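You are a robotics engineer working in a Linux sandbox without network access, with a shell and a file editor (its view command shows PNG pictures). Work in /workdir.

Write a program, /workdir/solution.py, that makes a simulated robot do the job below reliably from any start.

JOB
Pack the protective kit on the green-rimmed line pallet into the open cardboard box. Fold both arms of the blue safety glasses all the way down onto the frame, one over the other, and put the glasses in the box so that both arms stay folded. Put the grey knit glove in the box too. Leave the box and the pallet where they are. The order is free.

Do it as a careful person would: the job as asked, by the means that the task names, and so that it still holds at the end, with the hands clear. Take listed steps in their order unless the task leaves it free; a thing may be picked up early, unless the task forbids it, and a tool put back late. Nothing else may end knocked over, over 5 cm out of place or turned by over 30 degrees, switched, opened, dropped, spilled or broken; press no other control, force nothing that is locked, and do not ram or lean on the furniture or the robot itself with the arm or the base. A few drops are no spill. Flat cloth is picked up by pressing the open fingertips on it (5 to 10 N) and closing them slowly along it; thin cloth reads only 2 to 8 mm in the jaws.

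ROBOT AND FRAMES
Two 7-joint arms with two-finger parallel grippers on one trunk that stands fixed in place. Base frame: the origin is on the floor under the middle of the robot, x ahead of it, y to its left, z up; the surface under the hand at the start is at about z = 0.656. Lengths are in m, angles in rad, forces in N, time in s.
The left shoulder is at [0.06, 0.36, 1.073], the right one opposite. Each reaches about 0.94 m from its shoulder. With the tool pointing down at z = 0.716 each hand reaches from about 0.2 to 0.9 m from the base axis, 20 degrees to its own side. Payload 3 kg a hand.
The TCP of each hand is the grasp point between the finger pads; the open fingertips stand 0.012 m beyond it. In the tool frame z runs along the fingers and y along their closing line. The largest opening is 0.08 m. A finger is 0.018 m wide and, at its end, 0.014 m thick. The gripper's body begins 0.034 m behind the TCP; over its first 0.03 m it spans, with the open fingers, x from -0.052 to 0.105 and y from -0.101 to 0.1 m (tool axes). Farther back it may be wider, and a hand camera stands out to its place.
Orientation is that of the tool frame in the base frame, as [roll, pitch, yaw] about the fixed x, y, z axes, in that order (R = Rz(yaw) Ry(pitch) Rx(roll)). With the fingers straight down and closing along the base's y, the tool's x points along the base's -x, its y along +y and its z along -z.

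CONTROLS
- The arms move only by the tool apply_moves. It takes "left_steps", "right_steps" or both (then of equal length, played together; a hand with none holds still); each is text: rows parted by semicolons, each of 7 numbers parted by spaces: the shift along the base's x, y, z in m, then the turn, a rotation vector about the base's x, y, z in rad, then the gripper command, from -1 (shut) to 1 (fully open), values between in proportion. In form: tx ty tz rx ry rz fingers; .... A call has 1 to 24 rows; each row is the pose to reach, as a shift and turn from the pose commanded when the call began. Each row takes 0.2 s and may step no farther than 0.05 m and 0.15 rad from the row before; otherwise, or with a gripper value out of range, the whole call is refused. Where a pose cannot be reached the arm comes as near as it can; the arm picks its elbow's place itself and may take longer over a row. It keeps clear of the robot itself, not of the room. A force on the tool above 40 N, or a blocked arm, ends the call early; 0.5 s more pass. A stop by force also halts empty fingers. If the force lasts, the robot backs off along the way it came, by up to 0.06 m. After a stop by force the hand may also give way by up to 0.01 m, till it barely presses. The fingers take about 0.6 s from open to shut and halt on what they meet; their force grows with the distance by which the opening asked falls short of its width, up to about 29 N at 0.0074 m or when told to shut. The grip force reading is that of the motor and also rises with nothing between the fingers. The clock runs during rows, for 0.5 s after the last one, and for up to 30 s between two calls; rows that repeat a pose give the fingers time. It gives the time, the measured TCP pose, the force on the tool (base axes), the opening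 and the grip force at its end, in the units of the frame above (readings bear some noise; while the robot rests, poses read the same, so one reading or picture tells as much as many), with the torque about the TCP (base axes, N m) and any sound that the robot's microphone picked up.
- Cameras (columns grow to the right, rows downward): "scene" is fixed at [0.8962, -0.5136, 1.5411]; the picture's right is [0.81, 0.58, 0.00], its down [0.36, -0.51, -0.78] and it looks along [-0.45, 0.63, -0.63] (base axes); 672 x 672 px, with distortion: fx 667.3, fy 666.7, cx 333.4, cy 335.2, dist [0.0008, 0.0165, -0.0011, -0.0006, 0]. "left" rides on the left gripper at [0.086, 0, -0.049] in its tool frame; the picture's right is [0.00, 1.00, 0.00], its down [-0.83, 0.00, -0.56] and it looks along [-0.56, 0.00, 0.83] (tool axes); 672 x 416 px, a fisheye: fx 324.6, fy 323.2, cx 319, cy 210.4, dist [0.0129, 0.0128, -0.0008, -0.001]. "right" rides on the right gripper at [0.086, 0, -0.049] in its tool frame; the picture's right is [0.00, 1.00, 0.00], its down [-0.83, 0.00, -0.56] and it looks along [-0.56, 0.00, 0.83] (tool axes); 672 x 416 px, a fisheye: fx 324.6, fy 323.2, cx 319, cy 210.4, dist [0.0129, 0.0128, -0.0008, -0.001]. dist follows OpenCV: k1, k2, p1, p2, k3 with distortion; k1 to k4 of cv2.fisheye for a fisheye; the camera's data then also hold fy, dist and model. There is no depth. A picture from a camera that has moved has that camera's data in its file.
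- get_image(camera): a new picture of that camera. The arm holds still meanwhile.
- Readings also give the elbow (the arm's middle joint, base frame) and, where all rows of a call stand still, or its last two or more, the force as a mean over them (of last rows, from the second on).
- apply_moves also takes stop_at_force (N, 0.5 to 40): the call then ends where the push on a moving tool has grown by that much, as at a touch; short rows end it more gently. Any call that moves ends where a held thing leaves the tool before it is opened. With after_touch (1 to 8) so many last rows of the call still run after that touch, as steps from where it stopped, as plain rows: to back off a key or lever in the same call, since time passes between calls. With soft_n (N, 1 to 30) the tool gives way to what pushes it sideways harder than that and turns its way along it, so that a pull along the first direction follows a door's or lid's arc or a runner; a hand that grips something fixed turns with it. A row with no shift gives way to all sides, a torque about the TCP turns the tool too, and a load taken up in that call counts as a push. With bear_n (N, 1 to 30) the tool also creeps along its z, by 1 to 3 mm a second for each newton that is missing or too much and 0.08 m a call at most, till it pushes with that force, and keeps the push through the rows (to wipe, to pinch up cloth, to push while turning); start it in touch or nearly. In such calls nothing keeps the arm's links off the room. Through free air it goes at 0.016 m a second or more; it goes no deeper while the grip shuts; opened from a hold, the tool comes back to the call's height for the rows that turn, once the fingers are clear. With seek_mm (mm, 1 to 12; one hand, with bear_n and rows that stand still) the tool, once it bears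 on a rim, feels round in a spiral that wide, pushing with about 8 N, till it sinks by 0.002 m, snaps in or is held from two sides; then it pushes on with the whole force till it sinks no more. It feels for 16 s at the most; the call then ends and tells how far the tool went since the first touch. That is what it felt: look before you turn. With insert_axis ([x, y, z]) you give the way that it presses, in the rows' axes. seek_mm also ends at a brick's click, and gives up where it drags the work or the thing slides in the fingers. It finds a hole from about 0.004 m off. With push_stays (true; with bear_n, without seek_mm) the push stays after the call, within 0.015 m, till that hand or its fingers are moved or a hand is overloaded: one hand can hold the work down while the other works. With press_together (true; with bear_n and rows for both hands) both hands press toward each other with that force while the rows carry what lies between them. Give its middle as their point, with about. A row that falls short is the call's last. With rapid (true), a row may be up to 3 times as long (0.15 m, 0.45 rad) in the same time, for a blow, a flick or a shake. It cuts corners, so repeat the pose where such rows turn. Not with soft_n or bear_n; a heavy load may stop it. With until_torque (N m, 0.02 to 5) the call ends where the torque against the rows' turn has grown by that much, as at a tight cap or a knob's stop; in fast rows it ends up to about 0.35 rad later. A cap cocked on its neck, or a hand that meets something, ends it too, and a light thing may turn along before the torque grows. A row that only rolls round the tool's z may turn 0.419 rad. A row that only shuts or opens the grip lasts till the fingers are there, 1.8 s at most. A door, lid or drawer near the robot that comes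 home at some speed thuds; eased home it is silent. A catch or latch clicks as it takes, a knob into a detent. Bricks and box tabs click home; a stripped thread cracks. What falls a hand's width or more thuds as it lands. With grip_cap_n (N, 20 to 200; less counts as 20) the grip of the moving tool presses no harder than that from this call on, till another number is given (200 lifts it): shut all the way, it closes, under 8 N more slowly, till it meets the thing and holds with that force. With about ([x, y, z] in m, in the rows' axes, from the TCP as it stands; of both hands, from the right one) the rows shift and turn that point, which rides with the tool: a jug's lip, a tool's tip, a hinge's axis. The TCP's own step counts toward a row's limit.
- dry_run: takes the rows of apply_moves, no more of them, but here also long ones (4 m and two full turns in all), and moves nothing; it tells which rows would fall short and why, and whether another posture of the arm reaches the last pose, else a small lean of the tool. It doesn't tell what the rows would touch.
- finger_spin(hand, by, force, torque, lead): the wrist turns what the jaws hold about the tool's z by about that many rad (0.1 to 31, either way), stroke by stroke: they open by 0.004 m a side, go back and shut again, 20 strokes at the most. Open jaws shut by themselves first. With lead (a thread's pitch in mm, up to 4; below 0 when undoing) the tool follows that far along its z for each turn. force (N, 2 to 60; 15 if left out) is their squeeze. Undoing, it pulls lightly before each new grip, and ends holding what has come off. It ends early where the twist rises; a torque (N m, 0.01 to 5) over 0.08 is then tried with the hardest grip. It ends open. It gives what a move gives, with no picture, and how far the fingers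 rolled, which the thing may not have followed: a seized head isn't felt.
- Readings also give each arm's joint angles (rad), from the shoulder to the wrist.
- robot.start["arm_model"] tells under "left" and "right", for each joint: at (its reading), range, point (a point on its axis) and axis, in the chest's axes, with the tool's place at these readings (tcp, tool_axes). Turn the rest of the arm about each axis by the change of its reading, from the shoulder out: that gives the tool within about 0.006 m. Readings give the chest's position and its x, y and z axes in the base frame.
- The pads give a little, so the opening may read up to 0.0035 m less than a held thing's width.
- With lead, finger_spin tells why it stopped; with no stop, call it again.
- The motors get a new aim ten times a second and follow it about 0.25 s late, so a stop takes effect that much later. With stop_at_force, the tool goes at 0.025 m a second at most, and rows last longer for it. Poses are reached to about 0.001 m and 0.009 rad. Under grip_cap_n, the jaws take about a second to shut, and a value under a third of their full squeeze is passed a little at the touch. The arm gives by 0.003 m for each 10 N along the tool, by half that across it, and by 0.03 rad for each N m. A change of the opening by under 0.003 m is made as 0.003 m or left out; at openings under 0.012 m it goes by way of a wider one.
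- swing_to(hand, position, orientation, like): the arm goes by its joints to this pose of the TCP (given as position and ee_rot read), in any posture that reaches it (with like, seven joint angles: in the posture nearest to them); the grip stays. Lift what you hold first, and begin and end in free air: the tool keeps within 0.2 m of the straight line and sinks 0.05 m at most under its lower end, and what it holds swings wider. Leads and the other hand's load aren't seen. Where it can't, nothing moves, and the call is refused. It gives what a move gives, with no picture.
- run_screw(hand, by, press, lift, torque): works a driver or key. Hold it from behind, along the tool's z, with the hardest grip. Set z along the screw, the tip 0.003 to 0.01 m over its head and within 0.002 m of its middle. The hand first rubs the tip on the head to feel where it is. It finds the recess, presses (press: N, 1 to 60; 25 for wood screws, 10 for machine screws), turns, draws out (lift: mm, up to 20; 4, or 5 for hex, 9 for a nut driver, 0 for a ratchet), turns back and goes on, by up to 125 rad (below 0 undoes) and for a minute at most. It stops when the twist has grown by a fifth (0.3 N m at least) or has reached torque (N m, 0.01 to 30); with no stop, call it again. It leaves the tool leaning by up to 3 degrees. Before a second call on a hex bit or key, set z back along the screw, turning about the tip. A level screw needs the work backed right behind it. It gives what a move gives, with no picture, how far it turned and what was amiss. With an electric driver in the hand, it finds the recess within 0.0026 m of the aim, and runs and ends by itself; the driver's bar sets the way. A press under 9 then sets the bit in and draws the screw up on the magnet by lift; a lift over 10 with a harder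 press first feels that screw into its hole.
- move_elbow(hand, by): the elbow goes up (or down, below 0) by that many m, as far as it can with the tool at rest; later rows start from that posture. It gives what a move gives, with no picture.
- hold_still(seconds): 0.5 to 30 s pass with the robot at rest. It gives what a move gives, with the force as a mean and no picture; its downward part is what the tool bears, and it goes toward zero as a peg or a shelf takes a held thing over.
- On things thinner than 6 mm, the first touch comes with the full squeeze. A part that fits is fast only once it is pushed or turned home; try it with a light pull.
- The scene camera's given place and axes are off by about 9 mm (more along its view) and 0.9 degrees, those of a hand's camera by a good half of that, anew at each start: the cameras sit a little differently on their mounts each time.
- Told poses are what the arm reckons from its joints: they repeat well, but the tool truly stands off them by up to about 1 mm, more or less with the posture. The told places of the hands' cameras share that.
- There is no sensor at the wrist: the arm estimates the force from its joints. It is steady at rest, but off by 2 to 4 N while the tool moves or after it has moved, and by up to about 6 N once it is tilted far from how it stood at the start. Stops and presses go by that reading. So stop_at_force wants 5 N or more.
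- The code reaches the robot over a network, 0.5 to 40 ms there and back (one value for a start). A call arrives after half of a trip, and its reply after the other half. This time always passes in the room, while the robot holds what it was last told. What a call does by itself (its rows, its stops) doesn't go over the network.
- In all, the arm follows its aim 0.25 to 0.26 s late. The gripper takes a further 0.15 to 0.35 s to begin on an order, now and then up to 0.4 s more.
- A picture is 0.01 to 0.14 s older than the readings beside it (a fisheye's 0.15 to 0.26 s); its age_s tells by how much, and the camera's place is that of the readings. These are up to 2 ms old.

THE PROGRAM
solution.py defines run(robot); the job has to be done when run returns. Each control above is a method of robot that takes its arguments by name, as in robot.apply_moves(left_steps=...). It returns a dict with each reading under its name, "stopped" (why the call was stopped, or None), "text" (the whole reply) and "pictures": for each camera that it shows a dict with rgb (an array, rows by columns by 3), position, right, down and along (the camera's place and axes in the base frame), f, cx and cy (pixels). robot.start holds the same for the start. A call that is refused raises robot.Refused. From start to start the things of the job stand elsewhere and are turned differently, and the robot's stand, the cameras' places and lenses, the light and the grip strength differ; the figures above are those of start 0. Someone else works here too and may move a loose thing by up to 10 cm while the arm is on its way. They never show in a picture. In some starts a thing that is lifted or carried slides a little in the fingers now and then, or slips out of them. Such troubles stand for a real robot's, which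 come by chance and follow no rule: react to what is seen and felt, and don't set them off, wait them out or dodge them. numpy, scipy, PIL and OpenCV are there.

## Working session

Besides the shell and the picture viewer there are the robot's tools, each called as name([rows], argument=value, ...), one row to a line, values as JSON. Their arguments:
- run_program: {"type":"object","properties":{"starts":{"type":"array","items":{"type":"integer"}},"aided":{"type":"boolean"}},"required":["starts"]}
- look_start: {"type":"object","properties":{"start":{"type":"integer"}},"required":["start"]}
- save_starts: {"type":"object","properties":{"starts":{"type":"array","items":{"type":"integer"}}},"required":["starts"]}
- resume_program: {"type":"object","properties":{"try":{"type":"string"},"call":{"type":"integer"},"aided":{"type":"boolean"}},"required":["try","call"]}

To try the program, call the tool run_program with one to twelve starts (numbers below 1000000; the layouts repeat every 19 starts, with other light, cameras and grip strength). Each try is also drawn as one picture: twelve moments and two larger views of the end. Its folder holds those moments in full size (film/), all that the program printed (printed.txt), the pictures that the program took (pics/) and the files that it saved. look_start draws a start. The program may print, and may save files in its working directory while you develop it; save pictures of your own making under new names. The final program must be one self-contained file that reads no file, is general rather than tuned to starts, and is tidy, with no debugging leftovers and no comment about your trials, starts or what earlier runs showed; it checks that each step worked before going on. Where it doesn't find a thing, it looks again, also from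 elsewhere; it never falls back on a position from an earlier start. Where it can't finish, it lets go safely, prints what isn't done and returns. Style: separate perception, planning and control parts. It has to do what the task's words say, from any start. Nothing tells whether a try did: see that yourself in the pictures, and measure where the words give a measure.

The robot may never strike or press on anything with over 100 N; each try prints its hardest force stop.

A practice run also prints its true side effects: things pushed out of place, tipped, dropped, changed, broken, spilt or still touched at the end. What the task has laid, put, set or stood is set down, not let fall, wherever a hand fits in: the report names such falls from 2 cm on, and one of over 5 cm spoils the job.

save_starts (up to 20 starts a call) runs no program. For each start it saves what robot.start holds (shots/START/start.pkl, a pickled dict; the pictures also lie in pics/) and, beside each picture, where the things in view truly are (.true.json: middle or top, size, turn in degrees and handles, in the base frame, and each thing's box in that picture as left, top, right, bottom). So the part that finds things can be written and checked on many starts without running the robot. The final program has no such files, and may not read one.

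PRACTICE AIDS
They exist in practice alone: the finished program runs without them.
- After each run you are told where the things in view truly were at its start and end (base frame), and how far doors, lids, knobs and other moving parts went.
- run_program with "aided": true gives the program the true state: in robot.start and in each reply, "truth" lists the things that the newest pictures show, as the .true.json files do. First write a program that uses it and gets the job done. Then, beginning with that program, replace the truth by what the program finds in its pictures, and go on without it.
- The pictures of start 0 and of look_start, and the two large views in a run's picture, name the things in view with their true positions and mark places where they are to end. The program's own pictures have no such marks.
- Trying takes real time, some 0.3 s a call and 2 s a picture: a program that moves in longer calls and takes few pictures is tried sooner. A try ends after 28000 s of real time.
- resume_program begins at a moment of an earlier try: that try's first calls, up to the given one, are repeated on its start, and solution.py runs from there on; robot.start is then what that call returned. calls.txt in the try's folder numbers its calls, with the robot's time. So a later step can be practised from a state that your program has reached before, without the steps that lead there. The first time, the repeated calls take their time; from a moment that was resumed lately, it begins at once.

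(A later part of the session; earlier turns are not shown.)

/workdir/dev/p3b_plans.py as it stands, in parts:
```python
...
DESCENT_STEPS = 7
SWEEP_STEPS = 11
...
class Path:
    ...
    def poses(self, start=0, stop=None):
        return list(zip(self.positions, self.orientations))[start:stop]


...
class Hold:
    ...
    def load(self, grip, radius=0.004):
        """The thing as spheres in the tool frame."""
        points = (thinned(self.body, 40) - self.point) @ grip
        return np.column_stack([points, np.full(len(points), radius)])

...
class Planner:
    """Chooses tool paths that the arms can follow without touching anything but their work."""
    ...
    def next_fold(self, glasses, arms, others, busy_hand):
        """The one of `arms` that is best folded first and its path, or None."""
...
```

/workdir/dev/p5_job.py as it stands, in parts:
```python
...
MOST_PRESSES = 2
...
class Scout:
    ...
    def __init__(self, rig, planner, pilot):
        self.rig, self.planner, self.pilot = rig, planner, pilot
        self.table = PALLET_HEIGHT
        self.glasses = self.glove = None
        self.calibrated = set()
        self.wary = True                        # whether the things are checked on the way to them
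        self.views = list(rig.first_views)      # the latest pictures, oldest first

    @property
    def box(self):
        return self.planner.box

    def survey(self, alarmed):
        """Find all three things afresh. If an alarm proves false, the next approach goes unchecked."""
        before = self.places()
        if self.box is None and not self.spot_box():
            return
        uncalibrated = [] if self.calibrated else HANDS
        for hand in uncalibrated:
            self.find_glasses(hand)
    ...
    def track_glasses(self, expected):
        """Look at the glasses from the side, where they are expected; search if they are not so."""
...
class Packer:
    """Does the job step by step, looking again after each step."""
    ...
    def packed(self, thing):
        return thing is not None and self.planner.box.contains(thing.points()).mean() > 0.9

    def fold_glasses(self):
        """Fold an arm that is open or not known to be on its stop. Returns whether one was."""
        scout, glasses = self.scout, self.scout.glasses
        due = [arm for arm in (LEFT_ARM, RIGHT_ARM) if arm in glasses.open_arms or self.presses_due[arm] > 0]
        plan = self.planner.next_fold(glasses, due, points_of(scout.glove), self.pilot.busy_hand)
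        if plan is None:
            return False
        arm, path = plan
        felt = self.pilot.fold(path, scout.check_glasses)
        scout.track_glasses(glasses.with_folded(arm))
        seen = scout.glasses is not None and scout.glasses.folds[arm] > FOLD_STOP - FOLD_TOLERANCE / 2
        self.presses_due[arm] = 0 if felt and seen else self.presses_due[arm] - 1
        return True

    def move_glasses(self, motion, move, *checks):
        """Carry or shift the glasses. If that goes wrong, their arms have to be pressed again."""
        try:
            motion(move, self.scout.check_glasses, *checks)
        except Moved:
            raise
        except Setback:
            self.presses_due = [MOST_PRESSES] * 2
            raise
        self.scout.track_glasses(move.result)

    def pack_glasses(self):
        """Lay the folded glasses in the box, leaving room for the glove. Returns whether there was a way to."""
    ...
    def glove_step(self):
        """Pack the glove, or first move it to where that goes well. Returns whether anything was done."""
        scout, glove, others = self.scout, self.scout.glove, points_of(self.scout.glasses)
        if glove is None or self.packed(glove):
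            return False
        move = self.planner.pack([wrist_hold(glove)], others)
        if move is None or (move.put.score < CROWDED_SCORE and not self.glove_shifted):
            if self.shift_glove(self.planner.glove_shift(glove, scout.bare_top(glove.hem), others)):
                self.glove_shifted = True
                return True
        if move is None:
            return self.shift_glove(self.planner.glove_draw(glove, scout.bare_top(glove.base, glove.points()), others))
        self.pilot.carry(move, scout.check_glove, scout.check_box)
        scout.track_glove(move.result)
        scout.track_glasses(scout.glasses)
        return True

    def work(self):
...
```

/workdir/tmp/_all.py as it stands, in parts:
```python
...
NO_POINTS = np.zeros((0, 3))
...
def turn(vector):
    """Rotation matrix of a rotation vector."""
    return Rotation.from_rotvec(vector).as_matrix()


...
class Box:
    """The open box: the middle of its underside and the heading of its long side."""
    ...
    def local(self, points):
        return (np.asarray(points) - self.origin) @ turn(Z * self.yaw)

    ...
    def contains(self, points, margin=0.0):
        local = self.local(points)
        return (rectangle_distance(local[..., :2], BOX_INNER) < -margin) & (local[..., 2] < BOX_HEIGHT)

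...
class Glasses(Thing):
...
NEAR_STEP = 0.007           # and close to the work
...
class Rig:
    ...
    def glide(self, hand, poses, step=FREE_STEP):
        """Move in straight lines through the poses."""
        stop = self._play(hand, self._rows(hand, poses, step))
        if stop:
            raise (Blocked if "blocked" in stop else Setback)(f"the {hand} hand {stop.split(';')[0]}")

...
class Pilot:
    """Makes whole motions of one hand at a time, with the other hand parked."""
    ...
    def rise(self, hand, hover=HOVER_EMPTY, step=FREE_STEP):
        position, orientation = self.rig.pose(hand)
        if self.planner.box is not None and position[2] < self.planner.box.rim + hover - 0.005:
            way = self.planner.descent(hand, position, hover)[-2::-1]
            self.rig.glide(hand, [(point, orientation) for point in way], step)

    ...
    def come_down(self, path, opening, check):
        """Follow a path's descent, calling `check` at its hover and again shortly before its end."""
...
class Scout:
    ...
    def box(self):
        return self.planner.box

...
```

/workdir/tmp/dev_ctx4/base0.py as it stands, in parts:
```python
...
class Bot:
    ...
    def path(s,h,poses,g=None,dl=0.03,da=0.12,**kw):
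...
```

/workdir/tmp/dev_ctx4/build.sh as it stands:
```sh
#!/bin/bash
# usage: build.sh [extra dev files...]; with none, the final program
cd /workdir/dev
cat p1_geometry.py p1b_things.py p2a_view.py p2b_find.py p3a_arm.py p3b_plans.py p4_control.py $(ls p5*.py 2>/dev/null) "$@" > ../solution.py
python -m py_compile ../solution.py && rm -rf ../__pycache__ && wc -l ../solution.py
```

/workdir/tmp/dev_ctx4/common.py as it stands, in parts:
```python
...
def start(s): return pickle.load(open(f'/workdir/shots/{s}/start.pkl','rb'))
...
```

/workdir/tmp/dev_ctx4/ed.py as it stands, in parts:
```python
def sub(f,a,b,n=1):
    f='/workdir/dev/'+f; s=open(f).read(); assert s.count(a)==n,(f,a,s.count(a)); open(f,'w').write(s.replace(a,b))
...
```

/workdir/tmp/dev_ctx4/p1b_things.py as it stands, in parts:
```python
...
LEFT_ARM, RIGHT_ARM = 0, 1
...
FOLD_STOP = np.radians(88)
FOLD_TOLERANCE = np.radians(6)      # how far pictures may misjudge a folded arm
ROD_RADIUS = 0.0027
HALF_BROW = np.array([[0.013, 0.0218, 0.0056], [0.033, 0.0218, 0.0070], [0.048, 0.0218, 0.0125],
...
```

```bash
cd /workdir && ls runs | tail -8; ls runs/048* | head -30; cat dev/x_log.py; cat dev/x_trace.py; cat dev/x_inbox.py; cat dev/tr.sh
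```

```text
048_start167
048_start168
048_start169
048_start170
048_start171
048_start172
049_start164
049_start172
runs/048_start163:
calls.txt
film
film.png
pics
printed.txt
solution.py

runs/048_start164:
calls.txt
film
film.png
pics
printed.txt
solution.py

runs/048_start165:
calls.txt
film
film.png
pics
printed.txt
solution.py

runs/048_start166:
calls.txt
film
film.png
pics
printed.txt


# ---------------- dev only: logging wrapper ----------------
import pickle, time
np.set_printoptions(suppress=True, precision=3, linewidth=200)
class Spy:
    def __init__(s, robot):
        s._r = robot; s.start = robot.start; s.Refused = robot.Refused; s.log = []; s.last = robot.start; s.n = 0
        if len(s.start.get('pictures', {})) < 3:
            s.start = dict(s.start); s.start['pictures'] = {n: robot.get_image(camera=n)['pictures'][n] for n in ('scene', 'right', 'left')}
        s.truth = {t['name']: t for t in robot.start.get('truth', [])}; s.tag = ''; s.say = print
    def __getattr__(s, name):
        f = getattr(s._r, name)
        def call(**kw):
            s.n += 1
            r = f(**kw)
            if name == 'get_image':
                T = {t['name']: t for t in r.get('truth') or []}; s.truth.update(T)
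                s.log.append((s.tag, kw['camera'], r['pictures'][kw['camera']], r.get('truth'), {k: v for k, v in s.last.items() if k not in ('pictures', 'text')}))
            else:
                s.last = r
                if r.get('stopped') and 'as was asked' not in r['stopped'] or 'sound' in r: s.say('STOP', r.get('stopped'), r.get('sound', ''))
            return r
        return call
    def save(s):
        pickle.dump(s.log, open('log.pkl', 'wb')); pickle.dump(s.start, open('start.pkl', 'wb'))
_run = run
def run(robot):
    import traceback, builtins
    spy = Spy(robot); out = open('trace.txt', 'w'); depth = [0]
    def say(*a): print('%5.1f #%-3d' % (spy.last['clock'], spy.n) + ' ' * depth[0], *a, file=out, flush=True)
    spy.say = say
    def show(a):
        if isinstance(a, Path): return '%s[%s s%.0f]' % (a.hand[0], a.positions[-1].round(3), a.score * 1e3)
        if isinstance(a, Move): return show(a.take) + show(a.put) + ' at%s turn%.0f' % (((a.hold.point - a.hold.thing.origin) @ a.hold.thing.axes).round(3), np.degrees(wrap(a.spot[3])))
        if isinstance(a, Glasses): return 'G%s y%.0f up%s f%s' % (a.origin.round(3), np.degrees(a.yaw), a.axes[2].round(2), np.degrees(a.folds).round(1))
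        if isinstance(a, Glove): return 'V%s y%.0f t%d' % (a.origin.round(3), np.degrees(a.yaw), a.thumb)
        if isinstance(a, Box): return 'B%s y%.1f' % (a.origin.round(3), np.degrees(a.yaw))
        if isinstance(a, (str, int, float, np.bool_)): return str(a)[:40]
        if isinstance(a, np.ndarray) and a.size == 3: return str(a.round(3))
        return ''
    def tr(kind):
        T = spy.truth; g = T.get('safety glasses')
        if kind == 'g' and g: return 'TRUE %s y%s tilt%s f%s' % (g['centre'], g['yaw'], g['tilt'], [T.get(n, {}).get('now') for n in ('glasses left arm', 'glasses right arm')])
        if kind == 'v' and 'knit glove' in T: return 'TRUE %s' % T['knit glove']['centre']
        if kind == 'b' and 'open carton' in T: return 'TRUE %s y%s' % (T['open carton']['top'], T['open carton']['yaw'])
        return ''
    def hook(cls, name, after=None):
        f = getattr(cls, name, None)
        if f is None: return
        def g(self, *a, **k):
            if not after: say('>' + name, ' '.join(filter(None, map(show, a))))
            old = spy.tag; spy.tag = name; depth[0] += 1; t = time.process_time()
            try: r = f(self, *a, **k)
            except Exception as e:
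                depth[0] -= 1; spy.tag = old
                if not hasattr(e, 'said'): e.said = 1; say('!' + name, repr(e)[:200])
                raise
            depth[0] -= 1; spy.tag = old
            if after: say(name, show(r), after(self, *a))
            return r
        setattr(cls, name, g)
    def off(a, b): return 'off%.0fmm/%.0fd ' % (1000 * np.linalg.norm(a.origin - b.origin), np.degrees(wrap(a.yaw - b.yaw))) if a and b else ''
    PL = Planner(robot.start)
    def clear(rig, h):
        c = spy.truth.get('open carton')
        if not c: return 99
        cs, r = PL.arms[h].body(np.array([rig.readings[h + '_joint angles']]), finger_spheres(.07))
        return 1000 * (Box(np.array([*c['top'][:2], .72]), np.radians(c['yaw'])).wall_distance(cs[0]) - r).min()
    G = lambda s, *a: (off(s.glasses, a[0]) if a and isinstance(a[0], Glasses) else '') + show(s.glasses) + ' ' + tr('g') + ' pic%d' % len(spy.log)
    V = lambda s, *a: off(s.glove, a[0]) + show(s.glove) + (' mid%s ' % s.glove.base.round(3) if s.glove else '') + tr('v') + ' pic%d' % len(spy.log)
    for n in ('find_glasses', 'track_glasses'): hook(Scout, n, G)
    hook(Scout, 'track_glove', V)
    for n in ('examine_glasses', 'examine_glove'): hook(Scout, n, lambda s, *a: ' pic%d' % len(spy.log))
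    for n in ('spot_box', 'measure_box'): hook(Scout, n, lambda s, *a: show(s.box) + ' ' + tr('b'))
    for n in ('check_glasses', 'check_glove', 'bare_top'): hook(Scout, n, lambda s, *a, n=n: tr('g' if 'sses' in n else 'v') + ' pic%d' % len(spy.log))
    for n in ('fold', 'carry', 'shift', 'put_back', 'roll'): hook(Pilot, n)
    hook(Pilot, 'check_grip', lambda s, h, *a: 'w%.4f z%.3f' % (s.rig.width(h), s.rig.pose(h)[0][2]))
    hook(Rig, 'feel', lambda s, h, p, *a: 'left%.4f F%s w%.4f clr%.0f' % (np.linalg.norm(s.pose(h)[0] - p), s.readings[h + '_wrist_force'], s.width(h), clear(s, h)))
    hook(Rig, 'grip', lambda s, h, *a: 'w%.4f z%.4f' % (s.width(h), s.pose(h)[0][2]))
    _view = Scout.view
    def view(s, name):
        v = _view(s, name); pk = lambda t: t and dict(vars(t))
        spy.log[-1][4]['known'] = dict(mount=v.camera.mount.copy(), glasses=pk(s.glasses), glove=pk(s.glove), box=pk(s.box)); return v
    Scout.view = view
    try: _run(spy)
    except Exception: say(traceback.format_exc()); raise
    finally: say('END cpu %.0f' % time.process_time()); spy.save()


# ---------------- dev only: let go over the box floor on purpose, to practise the recovery ----------------
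_lay = Pilot.lay
_fell = set()
def lay(self, path, hold, start):
    kind = type(hold.thing)
    if start == 1 and kind not in _fell:
        _fell.add(kind)
        rng = np.random.default_rng(int(abs(self.rig.robot.start['right_position'][0]) * 1e4) + len(_fell))
        n = int(rng.integers(2, 6))
        self.rig.glide(path.hand, path.poses(1, n), LOADED_STEP)
        self.rig.jaws(path.hand, hold.opening)
        self.rig.robot.say('LET GO at z %.3f' % self.rig.pose(path.hand)[0][2])
        raise Setback('let go on purpose')
    _lay(self, path, hold, start)
Pilot.lay = lay
#!/bin/bash
# compact trace: tr.sh run [from_time] [to_time]
awk -v a=${2:-0} -v b=${3:-9999} '$1+0>=a && $1+0<=b' /workdir/runs/$1/trace.txt | grep -v "examine_gl\|  check_gl.* TRUE" | sed 's/  */ /g; s/; the commanded pose.*//; s/up\[ *-*0\.[0-9]* *-*0\.0*[0-9] *1\. *\]//; s/up\[ *-*0\. *-*0\. *1\. *\]//' | cut -c1-170
```

```bash
cd /workdir && cat dev/p2b_find.py
```

```text
def softened(residuals, scale):
    """Residuals whose squares grow only slowly beyond `scale`, so that strays count little."""
    return np.sign(residuals) * scale * np.sqrt(np.log1p((residuals / scale) ** 2))


def within_reach(points):
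    return (points[..., 0] > 0.18) & (np.hypot(points[..., 0], points[..., 1]) < 1.15)


def densest_spot(points, radius):
    """The middle of the largest cluster of points, or None if there are hardly any."""
    points = thinned(points[within_reach(points)], 1500)
    if len(points) < 8:
        return None
    members = max(cKDTree(points).query_ball_point(points, radius), key=len)
    return points[members].mean(axis=0) if len(members) >= 8 else None


def spot_colour(views, mask_of, height, radius):
    """Roughly where most of a colour lies on a level plane."""
    return densest_spot(np.vstack([v.on_plane(pixels_of(mask_of(v)), height) for v in views]), radius)


# ---- the box ----

def box_outline(view, near):
    """Pixels on the outline of the patches of cardboard that lie around the place `near`."""
    count, labels, stats, middles = cv2.connectedComponentsWithStats(cardboard_mask(view).astype(np.uint8))
    off = np.linalg.norm(view.on_plane(middles, near[2]) - near, axis=1)
    patches = [i for i in range(1, count) if stats[i, cv2.CC_STAT_AREA] > 1200 and off[i] < 0.4]
    contours, _ = cv2.findContours(np.isin(labels, patches).astype(np.uint8), cv2.RETR_EXTERNAL,
                                   cv2.CHAIN_APPROX_NONE)
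    pixels = np.vstack([c[:, 0] for c in contours] + [np.zeros((0, 2), int)])
    sharp = cv2.dilate(view.saturation * view.value, np.ones((5, 5), np.uint8)) > 0.10      # not a fade into shade
    return pixels[view.usable(pixels) & sharp[pixels[:, 1], pixels[:, 0]]][::4]


def silhouette_gaps(box, eye, rays):
    """How far each ray passes outside the box's silhouette, measured level with the rim."""
    def level(directions):
        return directions[:, :2] * ((box.rim - eye[2]) / np.minimum(directions[:, 2], -1e-3))[:, None]
    corners = level(box.hull() - eye)
    corners = corners[cv2.convexHull(corners.astype(np.float32), returnPoints=False)[:, 0]]
    edges = unit(np.roll(corners, -1, axis=0) - corners)
    outward = np.column_stack([edges[:, 1], -edges[:, 0]])
    return (level(rays) @ outward.T - (corners * outward).sum(axis=1)).max(axis=1)


def outline_gaps(view, box):
    """How far the points of the cardboard's outline lie outside the box's silhouette; NaN if too little shows."""
    outline = box_outline(view, box.origin + Z * 0.6 * BOX_HEIGHT)
    if len(outline) < 60 or view.eye[2] < box.rim + 0.05:
        return np.array([np.nan])
    return silhouette_gaps(box, view.eye, view.rays(outline))


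def box_match(view, box):
    """The share of the cardboard's outline that lies on the box's silhouette."""
    return np.mean(np.abs(outline_gaps(view, box)) < 0.008)


def fit_box(views, near, table, tolerance):
    """The box standing on `table` whose silhouette best fits the views, or None."""
    above = np.array([near[0], near[1], table + 0.6 * BOX_HEIGHT])
    sights = [(v.eye, v.rays(box_outline(v, above))) for v in views if v.eye[2] > table + BOX_HEIGHT + 0.05]
    sights = [(eye, rays) for eye, rays in sights if len(rays) > 30]
    if not sights:
        return None

    def as_box(x):
        return Box(np.array([x[0], x[1], table]), x[2])

    def gaps(x):
        return np.concatenate([silhouette_gaps(as_box(x), eye, rays) for eye, rays in sights])

    fits = []
    for yaw in np.arange(6) * np.pi / 6:
        x = np.array([near[0], near[1], yaw])
        for scale in (0.05, 0.015, tolerance):
            fit = least_squares(lambda x: softened(gaps(x), scale), x, x_scale=[0.01, 0.01, 0.05], max_nfev=20)
            x = fit.x
        fits.append(fit)
    x = min(fits, key=lambda fit: fit.cost).x
    return as_box(x) if np.mean(np.abs(gaps(x)) < 2 * tolerance) > 0.4 else None


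def box_has_moved(view, box):
    """Whether cardboard shows outside the box's silhouette, and a box elsewhere fits clearly better."""
    if np.mean(outline_gaps(view, box) > 0.015) < 0.15:
        return False
    other = fit_box([view], box.origin, box.origin[2], 0.004)
    return other is not None and box_match(view, other) > box_match(view, box) + 0.25


# ---- the glasses ----

MOUNT_SPREAD = np.array([0.004, 0.004, 0.008, 0.008, 0.008, 0.008])
EDGE_BLUR = 0.0017          # the angle by which a colour mask overgrows a thing's edge on a dark ground
RESTING_WAYS = [turn(X * angle) for angle in (0, np.pi / 2, -np.pi / 2, np.pi)]


def frame_bearings(view, near, count=300):
    """Bearings of the outline of the deep blue, where its rays pass close to the place `near`."""
    pixels = pixels_of(edge_of(frame_mask(view)))
    pixels = pixels[view.usable(pixels)]
    passing = np.linalg.norm(np.cross(view.rays(pixels), near - view.eye), axis=1)
    landing = np.linalg.norm(view.on_plane(pixels, near[2]) - near, axis=1)
    return thinned(view.bearings(pixels[(passing < 0.19) & (landing < 0.3)]), count)


def rod_offsets(glasses, eye, rays, slack=0.0):
    """The angle by which each ray passes outside the outline of the blue parts, grown by `slack`."""
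    rods = glasses.rods()
    starts, ends = np.vstack([rod[:-1] for rod in rods]), np.vstack([rod[1:] for rod in rods])
    return ray_offsets(eye, rays, starts, ends, ROD_RADIUS + slack) - EDGE_BLUR


def rod_distance(view, glasses):
    return np.linalg.norm(np.vstack(glasses.rods()) - view.eye, axis=1).mean()


def fit_glasses(views, guess, support, support_spread=0.001, calibrate=(), scales=(0.015, 0.005, 0.0015)):
    """Refine the pose and folds of glasses that rest at the height `support`.

    Also fits how much thinner the blue looks on its ground, and the mounts of the cameras in `calibrate`.
    Returns the glasses and those mounts.
    """
    sights = [(view, frame_bearings(view, guess.middle), rod_distance(view, guess)) for view in views]
    sights = [sight for sight in sights if len(sight[1]) > 20]

    def unpack(x):
        mounts = {camera: x[9 + 6 * i:15 + 6 * i] for i, camera in enumerate(calibrate)}
        return Glasses(guess.origin + x[:3], turn(x[3:6]) @ guess.axes, x[6:8]), mounts

    def residuals(x, scale):
        glasses, mounts = unpack(x)
        lying = np.r_[(glasses.lowest - support) / support_spread, np.cross(glasses.axes[2], guess.nearest_way) / 0.02]
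        parts = [softened(lying, 3.0), x[:3] / 0.05, (x[6:8] - guess.folds) / 1.0, x[8:9] / 0.004]
        parts += [mount / MOUNT_SPREAD for mount in mounts.values()]
        for view, bearings, distance in sights:
            eye, axes = view.pose(mounts.get(view.camera))
            offsets = distance * (rod_offsets(glasses, eye, bearings @ axes.T) + x[8])
            parts.append(softened(offsets, scale) * 5000 / np.sqrt(len(offsets)))
        return np.concatenate(parts)

    x = np.concatenate([np.zeros(6), np.clip(guess.folds, 0, FOLD_STOP), [EDGE_BLUR]] + [c.mount for c in calibrate])
    low, high = np.full(len(x), -np.inf), np.full(len(x), np.inf)
    low[6:9], high[6:9] = (-0.04, -0.04, -0.001), (FOLD_STOP + 0.04, FOLD_STOP + 0.04, 0.005)
    size = np.r_[[0.005] * 3, [0.05] * 5, 0.002, np.tile(MOUNT_SPREAD, len(calibrate))]
    for scale in scales:
        x = least_squares(residuals, x, bounds=(low, high), x_scale=size, args=(scale,), max_nfev=25, ftol=1e-4).x
    return unpack(x)


def glasses_match(view, glasses, box, slack=0.002):
    """From 0 to 1: how well the blue in the view and the modelled rods cover each other.

    None if the view shows too little of the place to tell.
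    """
    points = np.vstack([resample(rod, 0.004) for rod in glasses.rods()])
    points = points[view.sees(points, box)]
    if len(points) < 25:
        return None
    rays = frame_bearings(view, glasses.middle) @ view.pose()[1].T
    if len(rays) < 10:
        return 0.0
    explained = np.mean(rod_offsets(glasses, view.eye, rays, slack) < 0)
    to_blue = cv2.distanceTransform((~frame_mask(view)).astype(np.uint8), cv2.DIST_L2, 3)
    pixel = np.linalg.norm(points - view.eye, axis=1) / view.matrix[0, 0]
    return min(explained, np.mean(view.sample(to_blue, points) * pixel <= slack))


def worst_match(views, glasses, box, slack=0.002):
    matches = [glasses_match(view, glasses, box, slack) for view in views]
    return min((m for m in matches if m is not None), default=0.0)


def glasses_have_moved(view, glasses, box):
    match = glasses_match(view, glasses, box, 0.005)
    return match is not None and match < 0.8


def guess_glasses(view, near, support, count):
    """The likeliest poses of glasses that rest on `support` around the place `near`."""
    rays = frame_bearings(view, near, 80) @ view.pose()[1].T
    if len(rays) < 20:
        return []
    sight, guesses = rays.mean(axis=0), []
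    for way, folds in product(RESTING_WAYS, product((0, FOLD_STOP / 2, FOLD_STOP), repeat=2)):
        shape = Glasses(np.zeros(3), way, np.array(folds))
        points = np.vstack([resample(rod, 0.01) for rod in shape.rods()])
        scored = []
        for yaw in np.arange(24) * np.pi / 12:
            spin = turn(Z * yaw)
            origin = np.array([*view.eye[:2], support - shape.lowest])
            for _ in range(3):
                offsets = points @ spin.T + origin - view.eye
                mean = np.average(unit(offsets), axis=0, weights=1 / np.linalg.norm(offsets, axis=1))
                origin = origin + offsets[:, 2].mean() * (sight / sight[2] - mean / mean[2])
            apart = np.sqrt(np.maximum(2 - 2 * rays @ unit(points @ spin.T + origin - view.eye).T, 0))
            scored.append((apart.min(axis=0).mean() + apart.min(axis=1).mean(),
                           Glasses(origin, spin @ way, shape.folds)))
        guesses += sorted(scored, key=lambda pair: pair[0])[:2]
    return [glasses for _, glasses in sorted(guesses, key=lambda pair: pair[0])[:count]]


def search_glasses(views, near, support, box, calibrate=()):
    """Find the glasses around `near`, however they lie. Returns them, the fitted mounts and their match."""
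    best = None, {}, 0.0
    for guess in [guess for view in views[-2:] for guess in guess_glasses(view, near, support, 6)]:
        glasses, mounts = fit_glasses(views, guess, support, calibrate=calibrate)
        match = worst_match([view.remounted(mounts) for view in views], glasses, box)
        if match > best[2] + 0.01:
            best = glasses, mounts, match
        if match > 0.97 and len(views) > 1:
            break
    return best


# ---- the glove ----

def glove_probes():
    """Points just inside the glove's outline and points just outside it, in its own frame."""
    grid = np.array(list(product(np.arange(-0.014, 0.195, 0.003), np.arange(-0.068, 0.097, 0.003))))
    outline = (GLOVE_OUTLINE * 1000).astype(np.float32)
    depth = np.array([cv2.pointPolygonTest(outline, tuple(p * 1000), True) for p in grid])
    beyond_hem = grid[:, 0] > 0.009
    return grid[(depth > 0.5) & (depth < 8) & beyond_hem], grid[(depth < -0.5) & (depth > -8) & beyond_hem]


GLOVE_INSIDE, GLOVE_OUTSIDE = glove_probes()


def find_hems(view, height):
    """Patches of the hem's blue that have the hem's length, as (middle, direction) on a plane."""
    count, labels = cv2.connectedComponents(closed(cuff_mask(view), 5).astype(np.uint8))
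    hems = []
    for label in np.flatnonzero(np.bincount(labels.ravel(), minlength=count) >= 15)[1:]:
        points = view.on_plane(pixels_of(labels == label), height)
        middle = points.mean(axis=0)
        along = np.linalg.svd(points - middle, full_matrices=False)[2][0]
        if within_reach(middle) and 0.035 < np.ptp(points @ along) < 0.085:
            hems.append((middle, along))
    return hems


class GloveProbe:
    """Tells how well the glove's outline fits a view, at poses (x, y, yaw) near that of `glove`."""

    def __init__(self, view, glove, box):
        self.view, self.glove = view, glove
        self.pose = np.array([*glove.origin[:2], glove.yaw])
        self.inside, self.outside = (flat[view.sees(self.spread(self.pose, flat), box)]
                                     for flat in (GLOVE_INSIDE, GLOVE_OUTSIDE))
        self.share_seen = min(len(self.inside) / len(GLOVE_INSIDE), len(self.outside) / len(GLOVE_OUTSIDE))
        logs = np.log(cv2.GaussianBlur(view.rgb, (0, 0), 0.8) + 4)
        palm = np.array(list(product((0.02, 0.04, 0.06, 0.08), (-0.012, 0, 0.012))))
        difference = logs - np.median(view.sample(logs, self.spread(self.pose, palm)), axis=0)
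        brightness = difference.mean(axis=2)
        tint = np.linalg.norm(difference - brightness[..., None], axis=2)
        self.likeness = np.exp(-(brightness / 0.8) ** 2 - (tint / 0.07) ** 2)

    def spread(self, pose, flat):
        flat = np.column_stack([flat[:, 0], flat[:, 1] * self.glove.thumb, np.zeros(len(flat))])
        return flat @ turn(Z * pose[2]).T + [pose[0], pose[1], self.glove.hem[2]]

    def contrast(self, pose):
        """How much more like the palm's colour it is just inside the outline than just outside."""
        inside, outside = (self.view.sample(self.likeness, self.spread(pose, flat)).mean()
                           for flat in (self.inside, self.outside))
        return inside - outside


def fit_glove(view, guess, box, spread):
    """Lay the glove's outline on the view, about within `spread` of `guess`. Returns it and its contrast."""
    probe = GloveProbe(view, guess, box)
    if probe.share_seen < 0.4:
        return None, 0.0

    def merit(pose):
        return probe.contrast(pose) - 0.02 * (np.linalg.norm(pose[:2] - guess.origin[:2]) / spread) ** 2

    pose = probe.pose
    for size in (spread, 0.004, 0.004, 0.002, 0.001):
        pose = max((pose + size * np.array(step) * [1, 1, 15] for step in product((-1, 0, 1), repeat=3)), key=merit)
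    return Glove(np.array([*pose[:2], guess.origin[2]]), turn(Z * pose[2]), guess.thumb), probe.contrast(pose)


def glove_has_moved(view, glove, box):
    """Whether the glove's outline no longer fits the view, or fits it better somewhere else."""
    probe = GloveProbe(view, glove, box)
    if probe.share_seen < 0.2:
        return False
    shifts = np.array(list(product(np.linspace(-0.032, 0.032, 17), repeat=2)))
    contrasts = np.array([probe.contrast(probe.pose + [*shift, 0.0]) for shift in shifts])
    here = contrasts[np.linalg.norm(shifts, axis=1) < 0.009].max()
    return here < max(0.2, contrasts.max() - 0.03)


def find_glove(view, table, box, expected=None):
    """The glove lying flat on the pallet or on the box's floor, or None.

    It is looked for at each patch of the hem's colour and, failing that, where it is `expected`.
    """
    fits = [(None, 0.2)]
    for support, in_box in ((table, False), (box.floor, True)):
        for hem, along in find_hems(view, support + GLOVE_HEM[2]):
            if box.contains(hem) == in_box and not box.hides(view.eye, hem):
                for side, thumb in product((-1, 1), repeat=2):
                    axes = turn(Z * (azimuth(along) + side * np.pi / 2))
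                    fits.append(fit_glove(view, Glove(hem - axes @ GLOVE_HEM, axes, thumb), box, 0.004))
    if expected is not None:
        glove, contrast = fit_glove(view, expected, box, 0.01)
        fits.append((glove, contrast - 0.15))
    return max(fits, key=lambda fit: fit[1])[0]


# ---- the pallet ----

def without_specks(mask):
    _, labels, stats, _ = cv2.connectedComponentsWithStats(closed(mask).astype(np.uint8))
    longest = stats[:, [cv2.CC_STAT_WIDTH, cv2.CC_STAT_HEIGHT]].max(axis=1)
    return mask & (longest[labels] > 10)


def find_edge(views, table):
    """Points of the pallet's green rim that the views show."""
    return thinned(np.vstack([v.on_plane(pixels_of(without_specks(green_mask(v))), table) for v in views]), 3000)


def clutter_mask(view):
    """Whatever stands out from the pallet's dark top: its rim, the rollers, small parts."""
    around = cv2.medianBlur(np.clip(view.value * 255, 0, 255).astype(np.uint8), 31) / 255
    return without_specks((view.value > 1.5 * around + 0.07) | (view.value > 0.6) | green_mask(view))


class BareTop:
    """A map of the pallet's top around a place: how far each spot is from the rim or any thing.

    The place of the thing whose points are given as `own` counts as bare.
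    """
    CELL, CELLS = 0.003, 360

    def __init__(self, views, around, table, box, own):
        self.corner = np.array([around[0], around[1], table]) - (X + Y) * self.CELL * self.CELLS / 2
        cells = self.corner + self.CELL * np.moveaxis(np.indices((self.CELLS, self.CELLS, 1)), 0, -1)[:, :, 0]
        own_place = distance_to(own * (X + Y), cells * (X + Y)) < 0.025
        seen, taken = own_place.copy(), np.zeros_like(own_place)
        for view in views:
            screens = cv2.dilate((frame_mask(view) | cardboard_mask(view)).astype(np.uint8), np.ones((7, 7), np.uint8))
            shown = view.sees(cells, box) & (view.sample(screens, cells) == 0)
            shown &= np.linalg.norm(cells - view.eye, axis=-1) < 0.62
            seen |= shown
            taken |= shown & view.sample(clutter_mask(view), cells) & (~own_place | view.sample(green_mask(view), cells))
        from_box = rectangle_distance(box.local(cells)[..., :2], BOX_FLAPS)
        room = cv2.distanceTransform((seen & ~taken & (from_box > 0)).astype(np.uint8), cv2.DIST_L2, 5) * self.CELL
        _, regions = cv2.connectedComponents((room > 0.012).astype(np.uint8))
        pallet = np.bincount(regions[(from_box < 0.2) & (regions > 0)], minlength=2)[1:].argmax() + 1
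        self.room = room * (regions == pallet)

    def room_at(self, points):
        index = np.clip(np.rint((points - self.corner)[..., :2] / self.CELL).astype(int), 0, self.CELLS - 1)
        return self.room[index[..., 0], index[..., 1]]
```

```bash
cd /workdir && cat dev/t_lay.py; echo ------; cat dev/common.py; echo -----; cat dev/ed.py; echo ----; grep -n "carry" runs/049_start164/trace.txt runs/049_start172/trace.txt | cut -c1-260; nproc
```

```text
from common import *
from mont import mont
exec(''.join(open(f'dev/{f}.py').read() for f in('p1_geometry','p1b_things')))
ims=[]
def px(p): return np.rint(np.column_stack([(0.55-p[:,1])*320,(1.05-p[:,0])*320])).astype(np.int32)
for s in range(19):
    T=truth(s); c=T['open carton']; B=Box(np.array([*c['top'][:2],0.72]),np.radians(c['yaw']))
    g=T['safety glasses']; G=Glasses(np.array([*g['centre'][:2],0.72]),turn(Z*np.radians(g['yaw'])))
    gl=Glove(np.r_[np.array(T['knit glove']['centre'][:2])+[-.0755,.0555],.72],turn(Z*np.radians(-38.5)))
    im=np.full((290,310,3),60,np.uint8)
    cv2.polylines(im,[px(B.corners(BOX_FLAPS,0)),px(B.corners(BOX_INNER,0))],True,(80,160,220),1)
    cv2.polylines(im,[px(gl.world(gl.outline()))],True,(200,200,200),1)
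    cv2.polylines(im,[px(G.world(BROW))],False,(255,100,50),2); cv2.polylines(im,[px(G.world(LENS_EDGES[:12]))],False,(255,255,255),1)
    cv2.circle(im,tuple(px(G.world(HINGES))[0]),3,(0,0,255),-1)
    for y in(-.36,.36): cv2.circle(im,tuple(px(np.array([[.06,y,0]]))[0]),int(.71*320),(0,120,0),1)
    ims.append(im)
mont(ims,'tmp/lay.png',5)
------
import pickle,json,sys,numpy as np,time
np.set_printoptions(suppress=True,precision=3,linewidth=200)
def start(s): return pickle.load(open(f'/workdir/shots/{s}/start.pkl','rb'))
def truth(s):
    T={}
    for c in ['left','right','scene']:
        for t in json.load(open(f'/workdir/shots/{s}/pics/000_{c}.true.json'))['things']: T[t['name']]=t
    return T
-----
def sub(f,a,b,n=1):
    f='/workdir/dev/'+f; s=open(f).read(); assert s.count(a)==n,(f,a,s.count(a)); open(f,'w').write(s.replace(a,b))
def between(f,a,b,new):
    f='/workdir/dev/'+f; s=open(f).read(); i=s.index(a); j=s.index(b,i) if b else len(s); open(f,'w').write(s[:i]+new+s[j:])
----
runs/049_start164/trace.txt:34:158.4 #97  >carry l[[ 0.489 -0.122  0.737] s-7]l[[0.525 0.249 0.744] s25] at[ 0.052 -0.     0.017] turn90
runs/049_start164/trace.txt:45:210.9 #122 >carry l[[ 0.641 -0.074  0.734] s20]l[[0.612 0.293 0.754] s-0] at[ 0.04  -0.     0.014] turn-48
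runs/049_start172/trace.txt:23:118.5 #69  >carry l[[ 0.541 -0.189  0.737] s-7]l[[0.676 0.121 0.744] s8] at[ 0.052 -0.     0.017] turn-22
runs/049_start172/trace.txt:47:228.3 #128 >carry l[[ 0.517 -0.231  0.735] s17]l[[0.663 0.235 0.755] s14] at[0.04  0.    0.014] turn134
2
```

```bash
cd /workdir && dev/tr.sh 049_start172 | head -70
```

```text
 0.0 #0 spot_box True B[0.641 0.194 0.72 ] y95.1 TRUE [0.647, 0.195, 0.726] y-85.0
 15.7 #13 find_glasses G[ 0.513 -0.232 0.72 ] y59  f[-0.2 -0. ] TRUE [0.513, -0.232, 0.74] y59.0 tilt0 f[0.0, 0.0] pic3
 31.8 #26 find_glasses G[ 0.511 -0.232 0.72 ] y59 up[-0.01 -0. 1. ] f[-0.8 0.2] TRUE [0.513, -0.232, 0.74] y59.0 tilt0 f[0.0, 0.0] pic6
 40.5 #30 measure_box True B[0.645 0.192 0.72 ] y94.8 TRUE [0.647, 0.195, 0.726] y-85.0
 50.2 #35 track_glove V[ 0.611 -0.099 0.72 ] y-39 t1 mid[ 0.68 -0.149 0.72 ] TRUE [0.688, -0.153, 0.733] pic8
 50.2 #35 >fold r[[ 0.496 -0.235 1.035] s17]
 67.5 #43 feel False left0.0010 F[-1.3, -0.1, 2.6] w0.0000 clr230
 68.7 #44 feel False left0.0007 F[-1.0, -0.4, 2.3] w0.0000 clr229
 76.8 #46 feel True left0.0082 F[-0.3, -0.2, 2.9] w0.0000 clr121
 86.9 #52 track_glasses off1mm/-2d G[ 0.512 -0.232 0.72 ] y57  f[87.9 -0.2] TRUE [0.513, -0.233, 0.74] y57.0 tilt0 f[88.0, 0.0] pic11
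 86.9 #52 >fold r[[ 0.499 -0.213 1.035] s20]
 99.3 #60 feel False left0.0006 F[-1.6, -0.8, 2.5] w0.0000 clr43
100.5 #61 feel False left0.0006 F[-1.4, -0.8, 2.6] w0.0000 clr44
108.6 #63 feel True left0.0085 F[0.0, 0.8, 2.3] w0.0000 clr132
118.5 #69 track_glasses off1mm/0d G[ 0.513 -0.233 0.72 ] y57  f[87.3 87.5] TRUE [0.513, -0.233, 0.74] y57.0 tilt0 f[88.0, 88.0] pic14
118.5 #69 >carry l[[ 0.541 -0.189 0.737] s-7]l[[0.676 0.121 0.744] s8] at[ 0.052 -0. 0.017] turn-22
139.2 #78 feel False left0.0007 F[-0.3, 1.7, -0.1] w0.0699 clr30
140.3 #79 feel False left0.0006 F[0.1, 1.7, 0.2] w0.0699 clr30
142.8 #81 grip w0.0377 z0.7373
142.8 #81 check_grip w0.0377 z0.737
148.2 #82 check_grip w0.0377 z1.099
157.7 #86 check_grip w0.0374 z0.763
160.3 #87 feel False left0.0004 F[-0.1, 0.9, 0.4] w0.0374 clr16
171.2 #94 track_glasses off4mm/-2d G[0.632 0.087 0.726] y33  f[88.7 88.9] TRUE [0.634, 0.088, 0.746] y33.0 tilt0 f[88.0, 88.0] pic18
183.9 #103 bare_top TRUE [0.688, -0.153, 0.733] pic20
183.9 #103 >shift r[[ 0.642 -0.124 0.736] s12]r[[ 0.519 -0.229 0.749] s82] at[ 0.04 -0. 0.014] turn60
197.8 #111 feel False left0.0005 F[-1.1, -2.3, 2.3] w0.0801 clr37
199.1 #112 feel False left0.0005 F[-0.6, -2.3, 2.7] w0.0801 clr37
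202.6 #114 grip w0.0060 z0.7357
202.6 #114 check_grip w0.0060 z0.736
207.7 #115 check_grip w0.0060 z0.769
210.4 #116 feel False left0.0005 F[-1.7, -1.3, 1.2] w0.0060 clr75
220.3 #123 track_glove off3mm/-0d V[ 0.479 -0.245 0.72 ] y20 t1 mid[ 0.557 -0.211 0.72 ] TRUE [0.565, -0.206, 0.733] pic23
228.3 #128 measure_box True B[0.645 0.192 0.72 ] y94.8 TRUE [0.647, 0.195, 0.726] y-85.0
228.3 #128 >carry l[[ 0.517 -0.231 0.735] s17]l[[0.663 0.235 0.755] s14] at[0.04 0. 0.014] turn134
240.8 #136 feel False left0.0005 F[-0.3, 1.9, 1.1] w0.0801 clr103
242.0 #137 feel False left0.0006 F[0.1, 2.6, 1.9] w0.0801 clr103
246.7 #139 grip w0.0130 z0.7359
252.1 #143 grip w0.0065 z0.7353
252.1 #143 check_grip w0.0065 z0.735
257.6 #144 check_grip w0.0065 z1.101
266.6 #148 check_grip w0.0065 z0.775
269.3 #149 feel False left0.0007 F[0.6, 2.0, 1.2] w0.0065 clr29
281.8 #156 track_glove off4mm/-0d V[0.695 0.217 0.726] y155 t1 mid[0.616 0.249 0.726] TRUE [0.607, 0.254, 0.739] pic28
287.3 #160 track_glasses off0mm/-0d G[0.633 0.087 0.726] y33  f[88.4 88.3] TRUE [0.634, 0.088, 0.746] y33.0 tilt0 f[88.0, 88.0] pic29
290.0 #161 END cpu 22
```

```bash
cd /workdir && cat > dev/t_inbox.py <<'EOF'
from common import *
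import glob,re
exec(''.join(open(f'dev/{f}.py').read() for f in('p1_geometry','p1b_things','p2a_view','p2b_find','p3a_arm','p3b_plans')))
seen=set()
for d in sorted(glob.glob('runs/0[3-4]*_start*'),reverse=True):
    s=int(d.split('start')[1])
    try: tr=open(d+'/trace.txt').read(); st=pickle.load(open(d+'/start.pkl','rb'))
    except Exception: continue
    g=re.findall(r'track_glasses.*G\[ *([-\d.]+) +([-\d.]+) +([-\d.]+) *\] y([-\d]+)',tr)
    b=re.findall(r'measure_box True B\[ *([-\d.]+) +([-\d.]+) +([-\d.]+) *\] y([-\d.]+)',tr)
    c=re.findall(r'>carry .* at\[ *([-\d.]+) +[-\d.]+ +0.017',tr)
    if not g or not b or not c: continue
    g=np.array(g[-1],float); b=np.array(b[-1],float)
    P=Planner(st); P.box=Box(b[:3],np.radians(b[3]))
    G=Glasses(g[:3],turn(Z*np.radians(g[3])),np.radians([88,85]))
    if not P.box.contains(G.middle) or (s%19,c[-1]) in seen: continue
    seen.add((s%19,c[-1]))
    t=time.time()
    r=[P.next_fold(G,[a],NO_POINTS,'left') for a in (0,1)]
    print(d,s%19,c[-1],P.box.local(G.middle)[:2],[None if x is None else (x[1].hand,round(x[1].score*1e3)) for x in r],'%.1fs'%(time.time()-t))
EOF
PYTHONPATH=dev python dev/t_inbox.py
```

```text
Traceback (most recent call last):
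  File "/workdir/dev/t_inbox.py", line 3, in <module>
    exec(''.join(open(f'dev/{f}.py').read() for f in('p1_geometry','p1b_things','p2a_view','p2b_find','p3a_arm','p3b_plans')))
    ~~~~^^^^^^^^^^^^^^^^^^^^^^^^^^^^^^^^^^^^^^^^^^^^^^^^^^^^^^^^^^^^^^^^^^^^^^^^^^^^^^^^^^^^^^^^^^^^^^^^^^^^^^^^^^^^^^^^^^^^^^
  File "<string>", line 12, in <module>
ModuleNotFoundError: No module named 'cv2'
```

```bash
cd /workdir && which -a python python3; python3 -c "import cv2; print(cv2.__version__)"; python -c "import sys; print(sys.path, sys.version)"; echo $PYTHONPATH; python dev/t_inbox.py
```

```text
/bin/python
/bin/python3
4.12.0
runs/049_start172 1 0.052 [-0.104  0.021] [('left', 10), ('left', 10)] 0.9s
runs/049_start164 12 0.052 [-0.058 -0.042] [('left', 14), ('left', 4)] 0.9s
runs/038_start98 3 -0.052 [-0.089 -0.056] [('left', 7), ('left', -5)] 0.8s
runs/035_start89 13 0.052 [0.098 0.02 ] [('left', 0), ('left', 1)] 0.8s
runs/035_start132 18 -0.052 [0.102 0.018] [('left', 7), ('left', 11)] 0.8s
runs/035_start124 10 0.052 [-0.057 -0.04 ] [('left', 14), ('left', 8)] 0.9s
runs/035_start123 9 -0.052 [0.102 0.021] [('left', 15), ('left', 12)] 0.9s
runs/035_start120 6 0.052 [0.081 0.021] [('left', 10), ('left', 3)] 0.8s
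runs/034_start95 0 0.052 [-0.102  0.018] [('left', 8), ('left', 15)] 0.9s
runs/034_start102 7 -0.052 [0.103 0.02 ] [('left', 6), ('left', 12)] 0.8s
runs/031_start114 0 -0.052 [-0.08   0.023] [('left', 14), ('left', 3)] 0.9s
```

```bash
cd /workdir && cat > tmp/e1.py <<'EOF'
import sys; sys.path.insert(0,'/workdir/dev')
from ed import *
sub('p1b_things.py','''FOLD_TOLERANCE = np.radians(6)      # how far pictures may misjudge a folded arm
''','''FOLD_DOUBT = np.radians(2)          # an arm that looks this far from its stop may be off it,
FOLD_TOLERANCE = np.radians(6)      # and this far, it surely is
''')
sub('p1b_things.py','''    @property
    def open_arms(self):
        return [arm for arm in (LEFT_ARM, RIGHT_ARM) if self.folds[arm] < FOLD_STOP - FOLD_TOLERANCE]
''','''    def arms_short_by(self, angle):
        return [arm for arm in (LEFT_ARM, RIGHT_ARM) if self.folds[arm] < FOLD_STOP - angle]

    @property
    def open_arms(self):
        return self.arms_short_by(FOLD_TOLERANCE)
''')
sub('p5_job.py','''        seen = scout.glasses is not None and scout.glasses.folds[arm] > FOLD_STOP - FOLD_TOLERANCE / 2
        self.presses_due[arm] = 0 if felt and seen else self.presses_due[arm] - 1
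        return True
''','''        seen = scout.glasses is not None and arm not in scout.glasses.arms_short_by(FOLD_DOUBT)
        self.presses_due[arm] = 0 if felt and seen else self.presses_due[arm] - 1
        return True

    def review_glasses(self, expected):
        """Look at the glasses after a move; an arm that has crept off its stop is to be pressed again."""
        self.scout.track_glasses(expected)
        for arm in self.scout.glasses.arms_short_by(FOLD_DOUBT) if self.scout.glasses is not None else ():
            self.presses_due[arm] = MOST_PRESSES
''')
sub('p5_job.py','''            raise
        self.scout.track_glasses(move.result)
''','''            raise
        self.review_glasses(move.result)
''')
sub('p5_job.py','''        scout.track_glasses(scout.glasses)
        return True
''','''        self.review_glasses(scout.glasses)
        return True
''')
EOF
python tmp/e1.py
cat > dev/x_short.py <<'EOF'


# ---------------- dev only: leave the arms a few degrees short on the pallet, to practise the press in the box ----------------
_fold = Pilot.fold
def fold(self, path, check):
    if self.planner.box.contains(path.positions[DESCENT_STEPS]):
        return _fold(self, path, check)
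    self.come_down(path, 0.0, check)
    sweep = path.poses(DESCENT_STEPS, DESCENT_STEPS + SWEEP_STEPS)
    end, orientation = sweep.pop()
    self.rig.glide(path.hand, sweep + [(end + 0.003 * Z, orientation)], NEAR_STEP)
    self.rig.glide(path.hand, [(end + 0.02 * Z, orientation)], NEAR_STEP)
    self.rise(path.hand)
    return True
Pilot.fold = fold
_fg = Packer.fold_glasses
def fold_glasses(self):
    r = _fg(self)
    g = self.scout.glasses
    if g is not None and not self.packed(g):
        for arm in (0, 1):
            if g.folds[arm] > 1.2: self.presses_due[arm] = 0
    return r
Packer.fold_glasses = fold_glasses
EOF
dev/build.sh x_log.py x_short.py x_trace.py
```

```text
2051 ../solution.py
```

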